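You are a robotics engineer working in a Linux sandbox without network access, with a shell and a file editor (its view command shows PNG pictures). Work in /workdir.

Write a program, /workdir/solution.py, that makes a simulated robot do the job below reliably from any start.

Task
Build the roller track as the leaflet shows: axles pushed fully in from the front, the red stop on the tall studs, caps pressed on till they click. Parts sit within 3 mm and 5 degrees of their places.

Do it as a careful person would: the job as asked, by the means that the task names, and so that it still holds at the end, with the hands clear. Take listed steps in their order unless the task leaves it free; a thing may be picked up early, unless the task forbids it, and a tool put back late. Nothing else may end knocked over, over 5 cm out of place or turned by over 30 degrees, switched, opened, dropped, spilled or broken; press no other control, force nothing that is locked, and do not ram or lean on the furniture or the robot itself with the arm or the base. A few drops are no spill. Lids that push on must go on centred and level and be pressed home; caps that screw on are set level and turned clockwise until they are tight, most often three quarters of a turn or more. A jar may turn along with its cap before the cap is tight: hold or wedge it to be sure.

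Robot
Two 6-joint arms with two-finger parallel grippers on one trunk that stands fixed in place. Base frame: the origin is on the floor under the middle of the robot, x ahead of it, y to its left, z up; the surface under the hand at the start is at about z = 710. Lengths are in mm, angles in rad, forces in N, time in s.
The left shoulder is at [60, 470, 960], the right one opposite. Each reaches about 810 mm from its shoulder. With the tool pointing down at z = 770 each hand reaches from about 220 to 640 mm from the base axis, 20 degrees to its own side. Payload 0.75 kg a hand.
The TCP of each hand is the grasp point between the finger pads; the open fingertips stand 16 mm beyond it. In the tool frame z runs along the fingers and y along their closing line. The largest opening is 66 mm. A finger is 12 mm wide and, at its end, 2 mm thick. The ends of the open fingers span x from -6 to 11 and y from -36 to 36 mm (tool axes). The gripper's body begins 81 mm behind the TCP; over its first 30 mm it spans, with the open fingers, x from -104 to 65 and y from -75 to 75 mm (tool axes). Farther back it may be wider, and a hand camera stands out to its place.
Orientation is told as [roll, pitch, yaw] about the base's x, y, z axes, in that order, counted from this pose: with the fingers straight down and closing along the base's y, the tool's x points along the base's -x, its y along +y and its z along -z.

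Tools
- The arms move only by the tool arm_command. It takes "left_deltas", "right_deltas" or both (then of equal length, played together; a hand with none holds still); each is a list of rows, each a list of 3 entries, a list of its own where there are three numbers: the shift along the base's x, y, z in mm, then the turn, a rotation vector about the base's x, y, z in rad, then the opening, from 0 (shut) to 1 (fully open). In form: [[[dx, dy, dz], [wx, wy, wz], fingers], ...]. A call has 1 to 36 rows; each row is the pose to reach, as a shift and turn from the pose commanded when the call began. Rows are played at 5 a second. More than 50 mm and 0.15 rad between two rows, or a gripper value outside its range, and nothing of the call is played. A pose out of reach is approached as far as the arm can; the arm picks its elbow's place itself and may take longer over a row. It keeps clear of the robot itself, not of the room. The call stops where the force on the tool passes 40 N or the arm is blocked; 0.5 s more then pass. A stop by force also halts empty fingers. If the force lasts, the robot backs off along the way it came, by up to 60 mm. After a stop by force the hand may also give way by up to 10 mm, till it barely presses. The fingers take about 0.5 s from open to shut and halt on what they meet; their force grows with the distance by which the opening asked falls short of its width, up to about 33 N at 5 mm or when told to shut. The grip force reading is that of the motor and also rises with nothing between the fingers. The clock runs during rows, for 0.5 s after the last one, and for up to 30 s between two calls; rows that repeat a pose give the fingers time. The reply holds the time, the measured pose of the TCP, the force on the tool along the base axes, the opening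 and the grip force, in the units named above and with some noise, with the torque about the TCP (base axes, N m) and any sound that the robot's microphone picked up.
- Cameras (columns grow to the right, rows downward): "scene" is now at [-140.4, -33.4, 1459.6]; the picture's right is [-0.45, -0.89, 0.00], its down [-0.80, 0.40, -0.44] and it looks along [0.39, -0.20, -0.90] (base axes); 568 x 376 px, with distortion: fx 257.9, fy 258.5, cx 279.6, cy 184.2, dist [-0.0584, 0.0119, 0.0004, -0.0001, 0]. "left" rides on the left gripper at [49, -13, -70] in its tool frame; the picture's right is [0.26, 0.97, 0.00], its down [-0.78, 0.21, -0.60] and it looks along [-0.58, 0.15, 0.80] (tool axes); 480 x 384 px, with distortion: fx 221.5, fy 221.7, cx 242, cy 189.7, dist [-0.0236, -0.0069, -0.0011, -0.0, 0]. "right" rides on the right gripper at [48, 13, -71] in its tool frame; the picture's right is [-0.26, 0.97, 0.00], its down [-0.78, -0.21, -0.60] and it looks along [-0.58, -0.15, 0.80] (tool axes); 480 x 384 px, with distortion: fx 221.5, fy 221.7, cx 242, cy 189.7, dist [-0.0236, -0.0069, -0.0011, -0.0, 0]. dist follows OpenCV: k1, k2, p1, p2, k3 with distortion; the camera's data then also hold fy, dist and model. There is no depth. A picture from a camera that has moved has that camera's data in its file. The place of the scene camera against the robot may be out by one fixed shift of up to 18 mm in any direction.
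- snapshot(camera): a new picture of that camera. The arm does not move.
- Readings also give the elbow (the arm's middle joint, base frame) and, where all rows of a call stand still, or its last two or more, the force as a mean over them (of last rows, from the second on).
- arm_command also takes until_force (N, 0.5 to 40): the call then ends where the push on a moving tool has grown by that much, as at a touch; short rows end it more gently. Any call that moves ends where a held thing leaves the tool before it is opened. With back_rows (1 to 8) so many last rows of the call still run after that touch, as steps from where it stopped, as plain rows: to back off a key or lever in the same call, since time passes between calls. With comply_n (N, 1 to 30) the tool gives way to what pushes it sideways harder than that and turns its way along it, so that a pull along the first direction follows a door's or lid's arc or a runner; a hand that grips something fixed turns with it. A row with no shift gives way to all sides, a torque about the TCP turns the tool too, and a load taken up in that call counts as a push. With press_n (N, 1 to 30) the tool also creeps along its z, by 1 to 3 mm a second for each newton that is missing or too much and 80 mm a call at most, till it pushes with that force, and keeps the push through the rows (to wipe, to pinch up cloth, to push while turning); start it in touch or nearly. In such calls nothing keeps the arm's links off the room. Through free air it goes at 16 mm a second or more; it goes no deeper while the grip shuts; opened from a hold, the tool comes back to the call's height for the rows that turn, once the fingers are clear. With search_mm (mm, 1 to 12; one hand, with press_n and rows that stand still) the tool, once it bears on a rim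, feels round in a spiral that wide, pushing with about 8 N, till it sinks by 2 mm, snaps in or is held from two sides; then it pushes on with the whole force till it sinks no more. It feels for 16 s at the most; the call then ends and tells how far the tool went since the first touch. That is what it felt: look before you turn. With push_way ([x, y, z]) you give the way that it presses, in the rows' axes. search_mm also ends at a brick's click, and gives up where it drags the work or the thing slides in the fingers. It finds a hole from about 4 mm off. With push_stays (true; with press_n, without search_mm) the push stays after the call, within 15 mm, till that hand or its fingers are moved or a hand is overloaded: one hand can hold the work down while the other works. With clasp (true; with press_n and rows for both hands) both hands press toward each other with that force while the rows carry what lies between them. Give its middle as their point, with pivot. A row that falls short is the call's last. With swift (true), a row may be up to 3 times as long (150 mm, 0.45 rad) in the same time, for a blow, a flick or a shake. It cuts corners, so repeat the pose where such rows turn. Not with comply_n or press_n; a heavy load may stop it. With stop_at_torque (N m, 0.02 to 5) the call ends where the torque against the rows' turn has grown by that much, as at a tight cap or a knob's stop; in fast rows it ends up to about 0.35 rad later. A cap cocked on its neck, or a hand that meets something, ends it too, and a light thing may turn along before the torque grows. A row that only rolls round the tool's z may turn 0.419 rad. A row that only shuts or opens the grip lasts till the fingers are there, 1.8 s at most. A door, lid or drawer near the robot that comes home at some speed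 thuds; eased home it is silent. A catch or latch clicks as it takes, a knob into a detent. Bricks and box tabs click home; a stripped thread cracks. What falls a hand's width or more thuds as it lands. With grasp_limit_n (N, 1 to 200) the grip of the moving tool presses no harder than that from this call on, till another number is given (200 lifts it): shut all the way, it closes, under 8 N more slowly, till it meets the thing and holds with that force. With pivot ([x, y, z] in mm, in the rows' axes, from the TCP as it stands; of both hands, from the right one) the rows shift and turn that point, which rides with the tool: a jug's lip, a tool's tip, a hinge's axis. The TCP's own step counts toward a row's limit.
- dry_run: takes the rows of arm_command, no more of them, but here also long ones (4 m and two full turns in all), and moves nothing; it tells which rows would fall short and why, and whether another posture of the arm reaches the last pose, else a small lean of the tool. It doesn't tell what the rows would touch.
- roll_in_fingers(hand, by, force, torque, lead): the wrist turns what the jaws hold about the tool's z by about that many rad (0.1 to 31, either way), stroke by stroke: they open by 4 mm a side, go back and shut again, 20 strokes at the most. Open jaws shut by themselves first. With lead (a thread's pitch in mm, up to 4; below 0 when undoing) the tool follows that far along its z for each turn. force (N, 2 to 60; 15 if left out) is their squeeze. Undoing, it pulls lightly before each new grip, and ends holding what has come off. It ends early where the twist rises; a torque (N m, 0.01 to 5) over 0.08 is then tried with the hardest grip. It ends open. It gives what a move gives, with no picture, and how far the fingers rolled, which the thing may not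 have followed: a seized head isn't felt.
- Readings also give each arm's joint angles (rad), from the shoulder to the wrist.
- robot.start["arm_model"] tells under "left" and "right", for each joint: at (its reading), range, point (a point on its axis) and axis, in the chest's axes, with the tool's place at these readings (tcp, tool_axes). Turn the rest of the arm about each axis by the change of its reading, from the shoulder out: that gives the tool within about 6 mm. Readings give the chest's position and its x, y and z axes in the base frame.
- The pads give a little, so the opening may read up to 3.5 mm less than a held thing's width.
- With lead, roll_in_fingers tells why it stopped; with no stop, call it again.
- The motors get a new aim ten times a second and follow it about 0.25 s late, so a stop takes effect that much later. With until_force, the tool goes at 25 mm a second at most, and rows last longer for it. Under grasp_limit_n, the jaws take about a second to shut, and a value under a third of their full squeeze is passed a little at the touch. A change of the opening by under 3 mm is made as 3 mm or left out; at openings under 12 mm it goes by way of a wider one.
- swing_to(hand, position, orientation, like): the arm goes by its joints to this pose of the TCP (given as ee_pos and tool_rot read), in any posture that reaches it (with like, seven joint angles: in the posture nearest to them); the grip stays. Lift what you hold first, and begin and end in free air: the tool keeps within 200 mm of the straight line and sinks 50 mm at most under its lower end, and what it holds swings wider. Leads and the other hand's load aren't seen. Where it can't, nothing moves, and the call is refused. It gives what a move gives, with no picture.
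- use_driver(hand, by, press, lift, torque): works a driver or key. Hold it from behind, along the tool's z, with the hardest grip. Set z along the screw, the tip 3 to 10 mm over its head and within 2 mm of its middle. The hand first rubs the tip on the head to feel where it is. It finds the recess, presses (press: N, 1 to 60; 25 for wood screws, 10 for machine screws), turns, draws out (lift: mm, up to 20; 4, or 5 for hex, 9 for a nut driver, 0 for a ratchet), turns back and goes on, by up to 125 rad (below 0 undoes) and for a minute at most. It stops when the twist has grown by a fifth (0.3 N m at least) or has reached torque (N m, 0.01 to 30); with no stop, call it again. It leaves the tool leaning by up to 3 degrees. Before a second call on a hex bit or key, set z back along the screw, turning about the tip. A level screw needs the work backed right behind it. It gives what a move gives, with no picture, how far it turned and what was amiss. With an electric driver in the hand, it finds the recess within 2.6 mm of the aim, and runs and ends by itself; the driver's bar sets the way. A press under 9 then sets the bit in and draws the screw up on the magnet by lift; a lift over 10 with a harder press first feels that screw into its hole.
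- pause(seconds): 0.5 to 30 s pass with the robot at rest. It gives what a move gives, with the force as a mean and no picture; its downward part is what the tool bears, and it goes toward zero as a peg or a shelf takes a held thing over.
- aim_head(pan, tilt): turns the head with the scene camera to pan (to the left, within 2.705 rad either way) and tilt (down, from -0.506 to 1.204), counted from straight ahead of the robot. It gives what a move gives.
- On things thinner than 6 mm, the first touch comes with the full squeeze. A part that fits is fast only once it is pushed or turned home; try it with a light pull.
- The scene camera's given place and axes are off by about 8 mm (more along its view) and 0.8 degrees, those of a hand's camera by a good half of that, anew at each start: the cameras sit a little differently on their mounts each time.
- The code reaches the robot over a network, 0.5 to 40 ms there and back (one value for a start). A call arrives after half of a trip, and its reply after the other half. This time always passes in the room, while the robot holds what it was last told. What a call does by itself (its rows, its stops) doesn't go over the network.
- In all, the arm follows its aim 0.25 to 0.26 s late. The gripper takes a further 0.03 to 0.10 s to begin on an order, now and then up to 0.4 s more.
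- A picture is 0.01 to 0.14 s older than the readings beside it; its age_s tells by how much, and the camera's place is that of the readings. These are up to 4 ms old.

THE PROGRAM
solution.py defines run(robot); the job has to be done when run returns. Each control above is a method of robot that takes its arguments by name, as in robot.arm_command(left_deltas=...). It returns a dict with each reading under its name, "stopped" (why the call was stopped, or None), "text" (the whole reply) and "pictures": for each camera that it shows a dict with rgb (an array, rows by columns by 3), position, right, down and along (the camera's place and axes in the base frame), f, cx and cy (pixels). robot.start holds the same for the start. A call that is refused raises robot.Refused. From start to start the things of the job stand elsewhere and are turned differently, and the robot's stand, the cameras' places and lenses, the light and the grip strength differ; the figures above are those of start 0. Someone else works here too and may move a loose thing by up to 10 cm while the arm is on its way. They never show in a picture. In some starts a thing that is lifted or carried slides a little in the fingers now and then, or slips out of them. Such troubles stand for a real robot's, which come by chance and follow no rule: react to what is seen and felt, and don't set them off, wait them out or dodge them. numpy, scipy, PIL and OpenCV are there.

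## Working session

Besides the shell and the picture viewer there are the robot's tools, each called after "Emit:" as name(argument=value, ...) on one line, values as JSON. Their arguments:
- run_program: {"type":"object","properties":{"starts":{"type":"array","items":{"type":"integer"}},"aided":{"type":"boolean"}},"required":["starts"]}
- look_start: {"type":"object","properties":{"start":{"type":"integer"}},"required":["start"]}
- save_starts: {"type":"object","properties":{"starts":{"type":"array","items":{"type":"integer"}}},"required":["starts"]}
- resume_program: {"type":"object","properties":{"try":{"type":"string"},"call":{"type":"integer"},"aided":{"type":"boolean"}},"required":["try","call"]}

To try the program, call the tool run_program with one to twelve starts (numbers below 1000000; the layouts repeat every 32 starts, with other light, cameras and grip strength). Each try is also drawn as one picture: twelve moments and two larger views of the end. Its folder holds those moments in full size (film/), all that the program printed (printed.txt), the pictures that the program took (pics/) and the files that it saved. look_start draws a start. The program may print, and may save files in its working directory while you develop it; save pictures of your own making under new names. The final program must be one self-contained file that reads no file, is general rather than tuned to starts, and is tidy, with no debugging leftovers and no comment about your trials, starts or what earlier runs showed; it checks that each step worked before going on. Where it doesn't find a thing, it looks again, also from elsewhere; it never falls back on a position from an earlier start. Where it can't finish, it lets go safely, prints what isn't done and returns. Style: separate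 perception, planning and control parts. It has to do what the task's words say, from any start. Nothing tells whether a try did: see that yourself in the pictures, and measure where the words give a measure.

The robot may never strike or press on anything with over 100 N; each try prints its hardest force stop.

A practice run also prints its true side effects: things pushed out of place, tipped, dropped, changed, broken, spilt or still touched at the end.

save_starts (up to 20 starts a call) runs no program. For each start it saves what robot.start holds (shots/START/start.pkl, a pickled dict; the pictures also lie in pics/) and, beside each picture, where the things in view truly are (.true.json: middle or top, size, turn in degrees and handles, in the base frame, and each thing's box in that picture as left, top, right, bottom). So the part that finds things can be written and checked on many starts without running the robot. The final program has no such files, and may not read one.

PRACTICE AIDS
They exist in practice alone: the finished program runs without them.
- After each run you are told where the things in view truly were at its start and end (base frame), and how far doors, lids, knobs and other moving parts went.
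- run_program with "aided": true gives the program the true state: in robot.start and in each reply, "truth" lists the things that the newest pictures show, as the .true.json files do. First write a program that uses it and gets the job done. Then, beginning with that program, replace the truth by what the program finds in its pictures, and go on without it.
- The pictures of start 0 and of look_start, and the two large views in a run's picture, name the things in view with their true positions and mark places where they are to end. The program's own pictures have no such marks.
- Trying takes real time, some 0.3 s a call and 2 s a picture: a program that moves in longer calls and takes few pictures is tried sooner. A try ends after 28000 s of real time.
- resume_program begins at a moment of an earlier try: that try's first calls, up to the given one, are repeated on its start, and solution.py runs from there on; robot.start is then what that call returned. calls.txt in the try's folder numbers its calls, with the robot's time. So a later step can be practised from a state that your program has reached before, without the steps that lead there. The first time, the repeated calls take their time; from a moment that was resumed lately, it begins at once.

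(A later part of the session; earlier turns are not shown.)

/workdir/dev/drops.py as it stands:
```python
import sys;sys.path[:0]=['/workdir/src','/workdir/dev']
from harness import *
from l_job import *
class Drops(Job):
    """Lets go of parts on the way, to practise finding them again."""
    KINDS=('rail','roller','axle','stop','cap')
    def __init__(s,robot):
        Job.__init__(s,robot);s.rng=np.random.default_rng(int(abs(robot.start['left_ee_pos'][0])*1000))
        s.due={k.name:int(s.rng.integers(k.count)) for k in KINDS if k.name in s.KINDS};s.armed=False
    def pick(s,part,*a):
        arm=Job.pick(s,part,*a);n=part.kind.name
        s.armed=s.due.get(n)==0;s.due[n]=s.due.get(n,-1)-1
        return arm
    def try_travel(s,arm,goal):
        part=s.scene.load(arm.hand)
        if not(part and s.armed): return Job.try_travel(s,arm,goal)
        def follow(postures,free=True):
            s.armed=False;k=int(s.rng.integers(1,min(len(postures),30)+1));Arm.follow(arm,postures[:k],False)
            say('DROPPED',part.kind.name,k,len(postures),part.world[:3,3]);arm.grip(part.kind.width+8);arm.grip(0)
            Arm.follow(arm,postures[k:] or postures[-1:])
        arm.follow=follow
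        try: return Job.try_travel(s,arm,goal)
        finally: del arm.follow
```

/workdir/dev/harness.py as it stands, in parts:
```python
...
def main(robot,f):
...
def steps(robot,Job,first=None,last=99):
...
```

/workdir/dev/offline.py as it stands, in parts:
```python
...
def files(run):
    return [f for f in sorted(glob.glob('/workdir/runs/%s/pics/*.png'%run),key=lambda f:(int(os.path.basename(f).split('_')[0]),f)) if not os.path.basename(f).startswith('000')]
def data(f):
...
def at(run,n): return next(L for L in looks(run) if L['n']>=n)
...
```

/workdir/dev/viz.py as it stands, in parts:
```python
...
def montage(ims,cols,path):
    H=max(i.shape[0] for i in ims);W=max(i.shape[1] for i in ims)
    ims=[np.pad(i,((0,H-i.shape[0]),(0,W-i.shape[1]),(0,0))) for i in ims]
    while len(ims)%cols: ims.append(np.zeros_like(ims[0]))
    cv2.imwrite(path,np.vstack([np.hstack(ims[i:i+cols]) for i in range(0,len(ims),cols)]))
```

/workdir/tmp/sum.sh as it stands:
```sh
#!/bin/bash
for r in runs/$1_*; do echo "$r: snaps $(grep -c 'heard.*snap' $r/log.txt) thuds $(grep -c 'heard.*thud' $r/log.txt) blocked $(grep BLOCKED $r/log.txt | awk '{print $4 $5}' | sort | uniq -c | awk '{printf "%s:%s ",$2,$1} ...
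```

View /workdir/tmp/m.png

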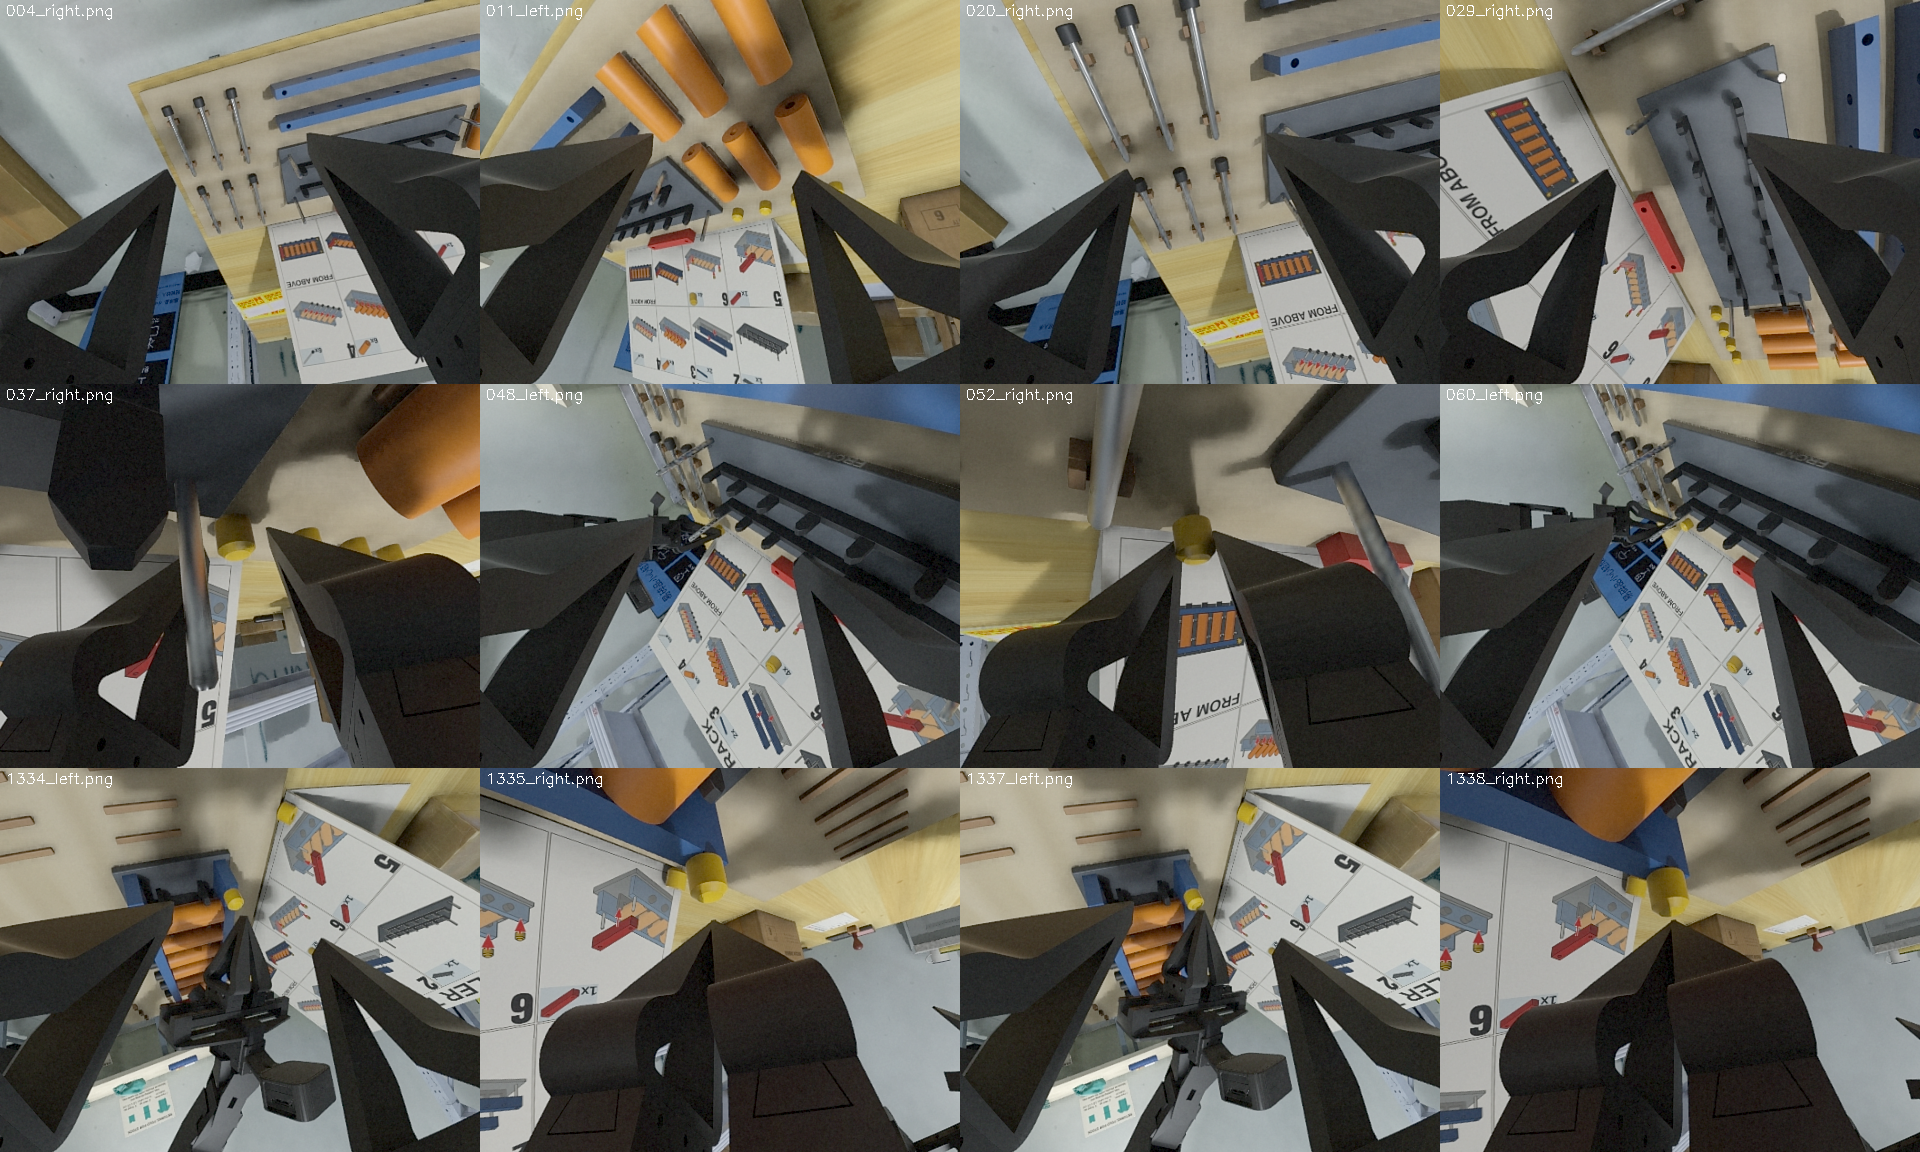

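```bash
cd /workdir && cp dev/stub.py solution.py && cat src/c_model.py && cat tmp/t8.py
```

```text
from b_solids import *

# The kit's frame has its origin on the board under the middle of the base plate; x to the back, y to the left.
TABLE_TOP, PLATE_TOP, RAIL_TOP, STOP_TOP = -12, 12, 54, 76
STUD_X, STUD_Y, STUD_OVERHANG = 48, 143.1, 10.2
SLOTS = (np.arange(6) - 2.5) * 42
AXLE_HEIGHT, SHAFT_RADIUS = 42.2, 3.4
BOARD = box((-204.6, 119.2), (-350, 350), (TABLE_TOP, 0), "board", True)
PLATE = box((-62, 62), (-159.5, 159.5), (0, PLATE_TOP), "plate", True)
RUNNERS = [pose((x, y, 15)) for x in (-129.5, -17.5) for y in (200, 258, 316)]
SADDLES = [pose((x, y, 12.3)) for x in (-114, 38) for y in (-215, -265, -315)]
# The fingers in the tool's frame: the x of their middle, the z of their ends, and their widest opening.
FINGER_X, FINGER_END, WIDEST = 3.5, 16, 66


def kit_solids():
    solids = [BOARD, PLATE]
    for x in (-STUD_X, STUD_X):
        for y, top in ((STUD_Y, RAIL_TOP), (-STUD_Y, STOP_TOP)):
            solids.append(turned(Z, [(PLATE_TOP, 3), (top + STUD_OVERHANG, 3)], (x, y, 0), "steel", False))
    for x in (-24, 24):
        solids.append(box((x - 2.85, x + 2.85), (-131, 131), (PLATE_TOP, 25.8), "black", True))
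        for y in np.arange(-3, 4) * 42:
            solids.append(Solid([(x + a * 2.85, y + b * half, z) for a in (-1, 1) for b in (-1, 1)
                                 for half, z in ((5.05, 25.8), (5.05, 42.5), (1, 47.1))], "black"))
    for x, y, _ in (runner[:3, 3] for runner in RUNNERS):
        solids.append(box((x - 32, x + 32), (y - 13, y + 13), (0, 3.5), "wood"))
    for x, y, _ in (saddle[:3, 3] for saddle in SADDLES):
        solids += [box((x + at - 4, x + at + 4), (y - 9.5, y + 9.5), (0, 11), "wood") for at in (-35, 42)]
    return solids


def room_solids():
    """The table, the leaflet on its stand, and the back of the table, which the hands keep out of."""
    leaflet = [(x, y, z) for y in (-212, 212) for x, z in ((126, TABLE_TOP), (280, 256), (325, TABLE_TOP))]
    return [box((-400, 600), (-600, 900), (-60, TABLE_TOP), "other"), Solid(leaflet, "other", False),
            box((150, 600), (370, 900), (TABLE_TOP, 300), "other")]


def finger_solids(side):
    """One finger, with its pad at y = 0."""
    tip = [(x, y, FINGER_END) for x in (-4.9, 4.9) for y in (0, 1.8)]
    wedge = tip + [(19.5, 5, -33.6), (15.4, 24.5, -36), (-23.3, 5, -36), (-23.3, 20, -36)]
    knuckle = [(x, y, z) for y in (7, 23.5)
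               for x, z in ((17, -34), (27, -45), (28, -55), (22, -66), (16, -85), (-20, -85), (-24, -36))]
    return [Solid(np.multiply(corners, (1, side, 1)) + FINGER_X * X, "finger", corners is wedge)
            for corners in (wedge, knuckle)]


def hand_solids():
    """The slide that carries the fingers, the motor behind it, and the bracket."""
    return [box((-30, 32), (-75, 75), (-111, -81), "other"), box((-32, 32), (-32, 32), (-200, -111), "other"),
            box((-104, -32), (-34, 34), (-155, -96), "other")]


def camera_solid():
    return box((32, 66), (-24, 24), (-98, -66), "other")


QUARTER_ROLL, HALF_TURN = pose(r=rot(Y * np.pi / 2)), pose(r=rot(Z * np.pi))


class Kind:
    """A kind of part: its shape, how it rests, how it is gripped, and the points that have to line up with its seat.

    A bar that has toppled over counts as another kind. Its twin is the kind whose outline can't be told from its own.
    """

    def __init__(self, name, count, solids, rest, width, closing, grips, depth, keys, axis=None, reversible=True):
        self.name, self.count, self.solids, self.axis = name, count, solids, axis
        self.rest, self.width, self.length = rest, width, max((s.high - s.low).max() for s in solids)
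        self.closing, self.grips, self.depth = closing, np.array(grips, float), depth
        self.keys, self.ends = np.array(keys, float), [np.eye(4), HALF_TURN][:1 + reversible]
        self.filled = [solid for solid in solids if solid.colour != "hole"]
        self.skin = np.vstack([solid.skin(8) for solid in self.filled])
        self.proper, self.outlines, self.righted, self.twin = self, [self], None, None

    def toppled(self, offsets, height, depth, reversible=True):
        """The kind that this bar becomes as it rolls over by a quarter turn; it is gripped so far along and up it."""
        solids = [Solid(apply(QUARTER_ROLL, solid.corners), solid.colour) for solid in self.solids]
        half, grips = solids[0].high, [(0, y, height) for y in either_way(*offsets)]
        kind = Kind(self.name, self.count, solids, pose(half * Z), 2 * half[0], X, grips, depth, self.keys, None,
                    reversible)
        kind.proper, kind.righted = self.proper, self
        return kind


RAIL = Kind("rail", 2, [box((-7, 7), (-155, 155), (-21, 21), "blue", True)]
            + [hole(Z, 3.5, (0, y, z)) for y in (-STUD_Y, STUD_Y) for z in (-21, 21)]
            + [hole(X, 4, (x, y, AXLE_HEIGHT - PLATE_TOP - 21)) for x in (-7, 7) for y in SLOTS],
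            rest=pose(21 * Z), width=14, closing=X, grips=[(0, y, 10) for y in either_way(15, 30)], depth=12,
            keys=[(0, -STUD_Y, -21), (0, STUD_Y, -21)])
STOP = Kind("stop", 1, [box((-10, 10), (-59, 59), (-11, 11), "red", True)]
            + [hole(Z, 3.5, (0, y, z)) for y in (-STUD_X, STUD_X) for z in (-11, 11)],
            rest=pose(11 * Z), width=20, closing=X, grips=[(0, y, 3) for y in either_way(20, 35, 48)], depth=8,
            keys=[(0, -STUD_X, -11), (0, STUD_X, -11)])
ROLLER = Kind("roller", 6, [turned(X, [(-40, 15), (40, 15)], (0, 0, 0), "orange")]
              + [hole(X, 4.2, (x, 0, 0)) for x in (-40, 40)],
              rest=pose(15 * Z), width=30, closing=Y, grips=[(0, 0, 0)], depth=5.5,
              keys=[(-40, 0, 0), (40, 0, 0)], axis=X)
AXLE = Kind("axle", 6, [turned(X, [(-63.5, 8), (-51.4, 8)], (0, 0, 0), "black"),
                        turned(X, [(-51.4, SHAFT_RADIUS), (60.5, SHAFT_RADIUS), (63.5, 1.5)], (0, 0, 0), "steel")],
            rest=pose(5.8 * Z, rot(2.45 * DEG * Y)), width=16, closing=Y, grips=[(-59, 0, 0)], depth=6,
            keys=[(63.5, 0, 0), (0, 0, 0)], axis=X, reversible=False)
CAP = Kind("cap", 4, [turned(Z, [(-8.5, 9), (6, 9), (8.5, 6.5)], (0, 0, 0), "yellow"), hole(Z, 3, -8.5 * Z)],
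           rest=pose(8.5 * Z), width=18, closing=Y, grips=[(0, 0, 1)], depth=5,
           keys=[(0, 0, -8.5)], axis=Z, reversible=False)
KINDS = (ROLLER, RAIL, STOP, CAP, AXLE)
FLAT_RAIL, TIPPED_STOP = RAIL.toppled((15, 30, 50), 0, 4.5, False), STOP.toppled((20, 35, 48), 3, 8)
UPTURNED_RAIL = FLAT_RAIL.toppled((15, 30), 10, 12)
RAIL.twin, UPTURNED_RAIL.twin, FLAT_RAIL.twin = UPTURNED_RAIL, RAIL, FLAT_RAIL
STOP.twin, TIPPED_STOP.twin = TIPPED_STOP, STOP
RAIL.outlines, STOP.outlines = [RAIL, FLAT_RAIL], [STOP, TIPPED_STOP]
import sys;sys.path[:0]=['/workdir/dev']
from bench import *
rng=np.random.default_rng(1)
def free(s,p,t):
    pts=apply(t,p.kind.skin)
    if np.any(np.abs(t[:2,3]-(-42,0))>(158,345)): return False
    sp=Obstacles([(so,b.world,0) for b in [s.kit]+[o for o in s.parts if o is not p] for so in b.solids if so is not BOARD and so.colour!='hole'])
    return sp.clearance(pts,3)>=3
for rep in range(12):
  for n in (19,9,3,10,5,12,7,0,1,17,14,2):
    job,c=layout(n,rep);s=job.scene
    for kind in (STOP,CAP,CAP):
        job,c=layout(n,rep);s=job.scene;build(job,14 if kind is STOP else 15)
        p=s.loose(kind)[rng.integers(len(s.loose(kind)))];t0=p.world
        while True:
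            a,d=rng.uniform(0,6.3),rng.uniform(15,100);t=nudged(t0,np.r_[d*np.cos(a),d*np.sin(a),0,0,0,rng.uniform(-15,15)*DEG])
            if free(s,p,t): break
        p.local=t;seat=stop_seat() if kind is STOP else cap_seat(48,143.1)
        plan=plan_fetch(s,[p],seat);how='fetch'
        if not plan: plan=plan_rescue(s,[p]);how='rescue'
        print(n,c[:2].round(),kind.name,t[:2,3].round(),round(rotvec(t[:3,:3])[2]/DEG),how+' '+describe(plan[1]) if plan else 'NONE',flush=True)
```

Emit:
run_program(starts=[355,371])

```text
start 355: the program ran to its end; ended at 1709 s after 1336 calls; force stops 0; side effects: none; picture: runs/050_start355/film.png
truly, at the start (base frame, mm): blue side rail middle [359.0, -205.0, 743.0], turned -90.0 degrees; blue side rail middle [407.0, -205.0, 743.0], turned -90.0 degrees; orange roller middle [389.0, 111.0, 737.0], turned -90.0 degrees; headed axle middle [404.0, -419.0, 734.0], turned -90.0 degrees; orange roller middle [389.0, 53.0, 737.0], turned -90.0 degrees; headed axle middle [404.0, -469.0, 734.0], turned -90.0 degrees; orange roller middle [389.0, -5.0, 737.0], turned -90.0 degrees; headed axle middle [404.0, -519.0, 734.0], turned -90.0 degrees; orange roller middle [501.0, 111.0, 737.0], turned -90.0 degrees; headed axle middle [556.0, -419.0, 734.0], turned -90.0 degrees; orange roller middle [501.0, 53.0, 737.0], turned -90.0 degrees; headed axle middle [556.0, -469.0, 734.0], turned -90.0 degrees; orange roller middle [501.0, -5.0, 737.0], turned -90.0 degrees; headed axle middle [556.0, -519.0, 734.0], turned -90.0 degrees; red end stop middle [622.0, -205.0, 733.0], turned -90.0 degrees; yellow stud cap middle [599.0, 115.0, 730.0], turned -90.0 degrees
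truly, at the end (base frame, mm): blue side rail middle [471.0, -204.0, 755.0], turned -90.0 degrees; blue side rail middle [567.0, -205.0, 755.0], turned -90.0 degrees; orange roller middle [520.0, -225.0, 763.0], turned -90.0 degrees; headed axle middle [515.0, -99.0, 764.0], turned -90.0 degrees; orange roller middle [519.0, -267.0, 763.0], turned -90.0 degrees; headed axle middle [515.0, -267.0, 764.0], turned -90.0 degrees; orange roller middle [519.0, -309.0, 763.0], turned -90.0 degrees; headed axle middle [515.0, -309.0, 764.0], turned -90.0 degrees; orange roller middle [519.0, -183.0, 763.0], turned -90.0 degrees; headed axle middle [515.0, -142.0, 764.0], turned -90.0 degrees; orange roller middle [519.0, -142.0, 763.0], turned -90.0 degrees; headed axle middle [515.0, -183.0, 764.0], turned -90.0 degrees; orange roller middle [519.0, -99.0, 763.0], turned -90.0 degrees; headed axle middle [514.0, -225.0, 764.0], turned -90.0 degrees; red end stop middle [519.0, -348.0, 787.0], turned -180.0 degrees; yellow stud cap middle [471.0, -348.0, 807.0], turned -154.0 degrees

start 371: the program ran to its end; ended at 1531 s after 1232 calls; force stops 0; side effects: none; picture: runs/050_start371/film.png
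truly, at the start (base frame, mm): blue side rail middle [359.0, -105.0, 743.0], turned -90.0 degrees; blue side rail middle [317.0, -22.0, 743.0], turned 91.0 degrees; orange roller middle [389.0, 211.0, 737.0], turned -90.0 degrees; headed axle middle [404.0, -319.0, 734.0], turned -90.0 degrees; orange roller middle [389.0, 153.0, 737.0], turned -90.0 degrees; headed axle middle [404.0, -369.0, 734.0], turned -90.0 degrees; orange roller middle [389.0, 95.0, 737.0], turned -90.0 degrees; headed axle middle [404.0, -419.0, 734.0], turned -90.0 degrees; orange roller middle [501.0, 211.0, 737.0], turned -90.0 degrees; headed axle middle [556.0, -319.0, 734.0], turned -90.0 degrees; orange roller middle [501.0, 153.0, 737.0], turned -90.0 degrees; headed axle middle [556.0, -369.0, 734.0], turned -90.0 degrees; orange roller middle [501.0, 95.0, 737.0], turned -90.0 degrees; headed axle middle [556.0, -419.0, 734.0], turned -90.0 degrees; red end stop middle [622.0, -105.0, 733.0], turned -90.0 degrees; yellow stud cap middle [581.0, 230.0, 730.0], turned 175.0 degrees
truly, at the end (base frame, mm): blue side rail middle [471.0, -104.0, 755.0], turned -90.0 degrees; blue side rail middle [567.0, -105.0, 755.0], turned 90.0 degrees; orange roller middle [520.0, -168.0, 763.0], turned -90.0 degrees; headed axle middle [515.0, 0.0, 764.0], turned -90.0 degrees; orange roller middle [520.0, -125.0, 763.0], turned -90.0 degrees; headed axle middle [514.0, -41.0, 764.0], turned -90.0 degrees; orange roller middle [520.0, -210.0, 763.0], turned -91.0 degrees; headed axle middle [514.0, -168.0, 764.0], turned -91.0 degrees; orange roller middle [520.0, -41.0, 763.0], turned -90.0 degrees; headed axle middle [514.0, -83.0, 764.0], turned -90.0 degrees; orange roller middle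 [520.0, -83.0, 763.0], turned -90.0 degrees; headed axle middle [514.0, -125.0, 764.0], turned -90.0 degrees; orange roller middle [520.0, 0.0, 763.0], turned -90.0 degrees; headed axle middle [514.0, -210.0, 764.0], turned -91.0 degrees; red end stop middle [519.0, -248.0, 787.0], turned 180.0 degrees; yellow stud cap middle [566.0, -248.0, 807.0], turned 91.0 degrees
```

```bash
cd /workdir; bash tmp/sum.sh 050; grep -v "look\|move \|keys\|TEXT\|bear" runs/050_start355/log.txt | cut -c1-130 | tail -32; grep "forward\|fetch" runs/050_start355/log.txt | cut -c1-130 | grep -n "forward" 
```

```text
runs/050_start355: snaps 4 thuds 0 blocked axle104:6 roller28.3:1  final -1.3 -2.0 0.3 -2.7 -0.2 -0.6 
 660  851.3 TROUBLE 0 the axle would not go in
runs/050_start371: snaps 4 thuds 0 blocked  final -1.5 0.1 0.1 -0.1 -3.3 -0.2 
1231 1573.4 close 37/1.00 [ 0.1 -1.2  5.7]
1233 1574.2 close 37/1.00 [0.7 0.4 0.6]
1236 1576.4 approach 6.0
1260 1605.0 placed cap 62/1.00 [-3.1  0.3]
1276 1620.7 == checkpoint cap; resume call 1276 cpu 241
1276 1620.7 === step 20 cap [-48.  143.1]
1276 1620.7 fetch 19.0 left [ 80.1 224.1   7.8] None
1278 1629.5 target cap 28/1.00 [ 0.7 -1.4 -0. ]
1280 1630.7 target cap 33/1.00 [ 0.7 -1.1  0.1]
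1283 1632.9 close 38/0.92 [-3.5  2.7  3.2]
1285 1633.8 close 37/0.92 [-0.3 -0.4 -1.1]
1288 1636.0 approach 6.3
1311 1667.0 placed cap 68/1.00 [-2.7  0.2]
1328 1686.2 == checkpoint cap; resume call 1328 cpu 252
1328 1686.2 === step 21 inspect []
1331 1692.0 review 414 0.81
1333 1695.5 review 192 0.23
1333 1695.5   register 0.01 819/0.70 [ 0.1 -0.   0.  -0.   0.   0. ]
1333 1695.5   register 1 820/0.70 [ 0.1 -0.   0.   0.   0.   0. ]
1333 1695.5   register 0.003 819/0.70 [ 0.1 -0.   0.  -0.   0.   0. ]
1333 1695.5   register 0.03 818/0.70 [ 0.1 -0.   0.1  0.   0.   0. ]
1333 1695.5   register 0 818/0.70 [ 0.1 -0.   0.1  0.   0.   0. ]
1333 1695.5 register right True [  3.2 -13.5   0.7   1.6   1.1   0.2] 7.6s
1333 1695.5 final -1.3
1333 1695.5 final -2.0
1333 1695.5 final 0.3
1333 1695.5 final -2.7
1333 1695.5 final -0.2
1333 1695.5 final -0.6
1334 1704.6 == checkpoint inspect; resume call 1334 cpu 261
1336 1709.4 === retire None
1336 1709.4 end cpu 262 ['VmHWM:\t  285596 kB\n']
1:  24   51.5 === step 1 bring_forward []
2:  24   51.5 forward [ 80.1 176.4   8.9] 19.1 right [ 100.  -175.     8.5]
3:  52   85.2 == checkpoint bring_forward; resume call 52 cpu 25
```

```bash
cd /workdir && python3 - <<'EOF'
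import sys;sys.path[:0]=['dev','src']
from offline import *
def last(run,side,k):
    fs=[f for f in sorted(glob.glob('runs/%s/pics/*.png'%run),key=lambda f:int(os.path.basename(f).split('_')[0])) if side in f]
    return fs[k]
L=at('050_start355',1262)
fs=[last('049_start355','left',k) for k in(-1,-10,-16,-19,-22,-25)]+[files('050_start355')[L['shot']],files('050_start355')[L['shot']+1]]
ims=[]
for f in fs:
    im=cv2.imread(f);im=(255*(im/255.)**0.6).astype(np.uint8);cv2.putText(im,f[-30:],(5,15),0,0.5,(255,255,255));ims.append(im)
viz.montage(ims,4,'tmp/m.png')
EOF
cat dev/bench.py; cat tmp/p1.py
```

```text
"""Scene from the truth of a layout, for planning tests."""
from offline import *
class Still:
    def __init__(s,n): s.start=pickle.load(open('/workdir/shots/%d/start.pkl'%n,'rb'))
def layout(n,seed=None):
    d=json.load(open('/workdir/shots/%d/pics/000_scene.true.json'%n))['things']
    a=np.array([t['centre'] for t in d if 'axle' in t['name']]);c=np.r_[a[:,0].min()+114,a[:,1].max()+214.5,722]
    job=Job(Still(n));s=job.scene
    for arm in job.arms:
        h=arm.hand;h.base=inv(pose(c))
        if seed is not None: h.errors=np.random.default_rng(seed+len(h.side)).multivariate_normal(h.errors,np.where(np.arange(27)[:,None]<6,0.05,0.7)*h.prior)
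        h.set(job.rest_posture(arm),66)
    for t in d:
        for k in (RAIL,STOP):
            if k.name in t['name']: s.parts.append(Part(k,pose((np.array(t['centre'])-c)*(1,1,0),rot(Z*(t['yaw']%180-90)*DEG))@k.rest,spread(1,1)))
    s.parts+=[Part(ROLLER,t,spread(1,1)) for t in RUNNERS]+[Part(AXLE,t,spread(1,1)) for t in SADDLES]
    s.parts+=[Part(CAP,pose((x,y,8.5)),spread(1,1)) for x,y in ((80,176),(80,224),(80,272),(80,320))]
    return job,c
def describe(tr):
    if not tr.hand: return '--'
    z=tr.grip[:3,2];tool=tr.picked@tr.grip
    return '%s%.0f'%(tr.hand.side[0],tr.cost)
def build(job,upto):
    s=job.scene
    todo=[(RAIL,pose((x,0,33))) for x in (48,-48)]+[(ROLLER,pose((0,y,41.7))) for y in SLOTS]+[(AXLE,pose((-3.6,y,42))) for y in SLOTS]+[(STOP,pose((0,-STUD_Y,65),rot(Z*np.pi/2)))]
    for k,t in todo[:upto]: p=s.loose(k)[-1];p.local=t;p.built=True
def nearest(space,q,skin):
    pts=np.vstack([apply(space.hand.place(q),skin),forearm_skin(space.hand,q)]);best=(99,)
    for solid,to,m in space.obstacles.entries:
        c=solid.clearance(apply(to,pts))-m;k=c.argmin()
        if c[k]<best[0]: best=(round(c[k],1),solid.colour,apply(inv(space.hand.place(q)),pts[k]).round(),pts[k].round())
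    return best
import sys
from bench import *
import i_plan
out={}
def d(plan):
    if not plan: return '--'
    o=reach_opening(Space(job.scene,plan[1].hand,(),[plan[0]]),plan[1].picked@plan[1].grip,plan[0].kind.width)
    return describe(plan[1])+('(%d)'%o if o<66 else '')+('*' if plan[2] else '')
for n in map(int,sys.argv[1:]):
    t0=time.time();job,c=layout(n);s=job.scene;row=[]
    rails=[(RAIL.solids[0], rail_seat(x).home, 0) for x in (-STUD_X, STUD_X)]
    for cap in s.loose(CAP):
        if not can_be_taken(s,cap,rails):
            plan=plan_rescue(s,[cap]);row.append('F%d:'%cap.world[1,3]+d(plan))
            if plan: cap.local=plan[2].pose
    def do(kind,seat):
        plan=plan_fetch(s,s.loose(kind),seat) or plan_rescue(s,s.loose(kind));row.append(d(plan))
        p=plan[0] if plan else s.loose(kind)[0];p.local=seat.home;p.built=True;return p
    for x in (48,-48): do(RAIL,rail_seat(x))
    row.append('|')
    for y in SLOTS: do(ROLLER,roller_seat(s,y))
    row.append('|')
    for y in SLOTS: do(AXLE,axle_seat(s,y))
    row.append('|');do(STOP,stop_seat());row.append('|')
    for y in (-STUD_Y,STUD_Y):
        for x in (48,-48): do(CAP,cap_seat(x,y))
    print(n,c[:2].round(),' '.join(row),round(time.time()-t0),flush=True)
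```

View /workdir/tmp/m.png

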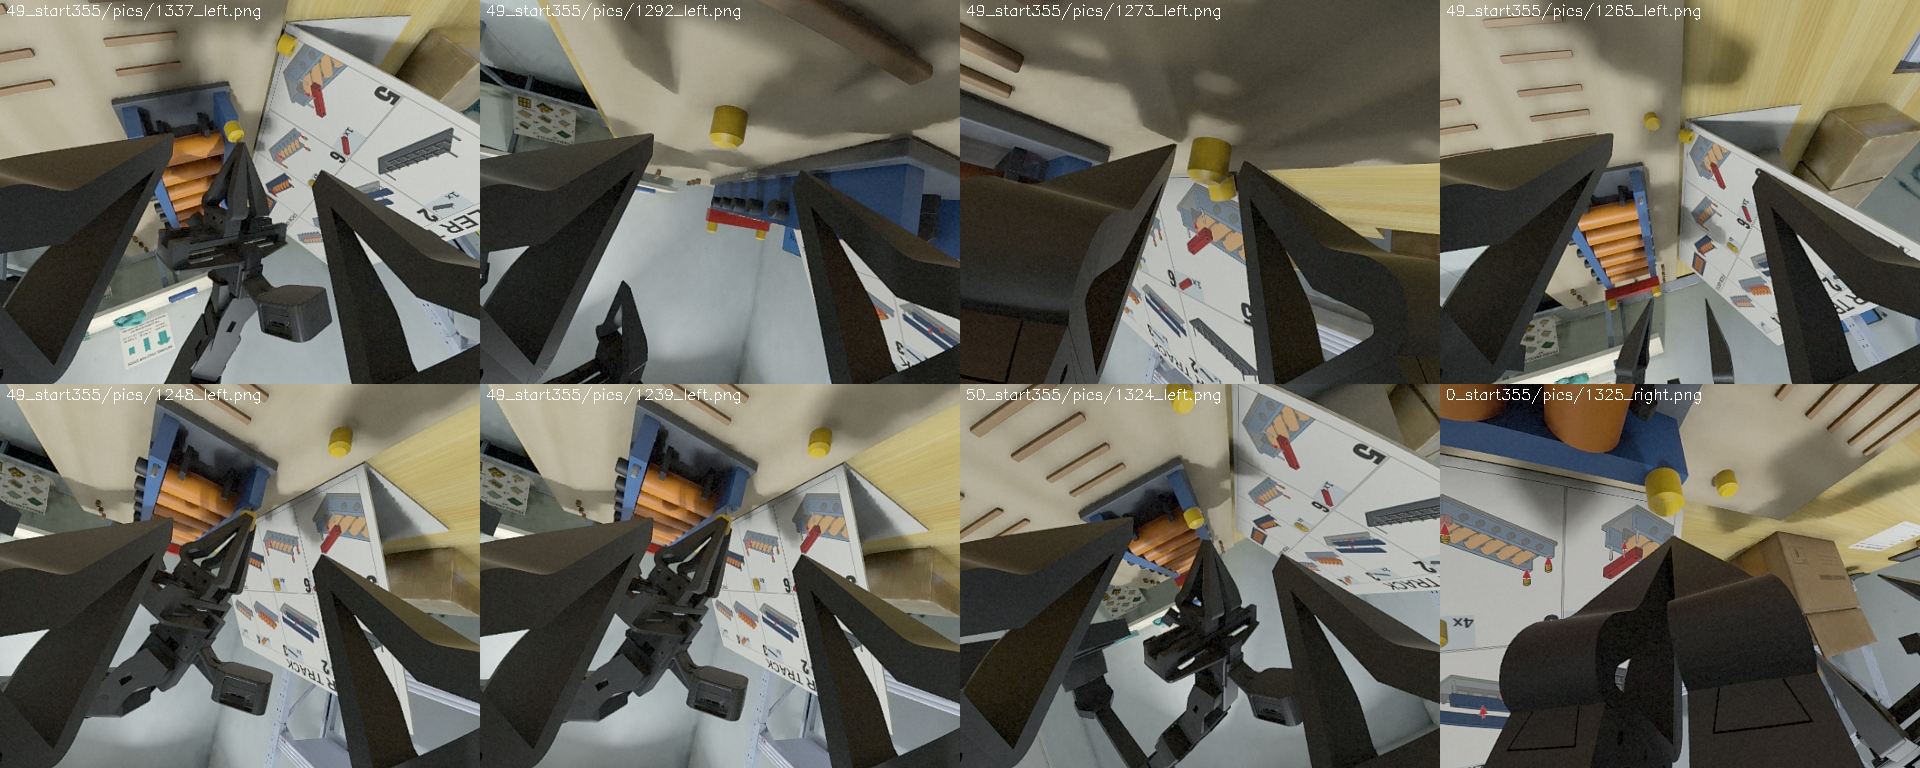

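```bash
cd /workdir && cat > solution.py <<'EOF'
import sys;sys.path[:0]=['/workdir/src','/workdir/dev']
from drops import *
def run(robot): main(robot, lambda r: steps(r, Drops))
EOF
cp solution.py dev/stub_drops.py; df -h /workdir | tail -1
```

```text
/dev/vda        252G   27G   55G  33% /
```

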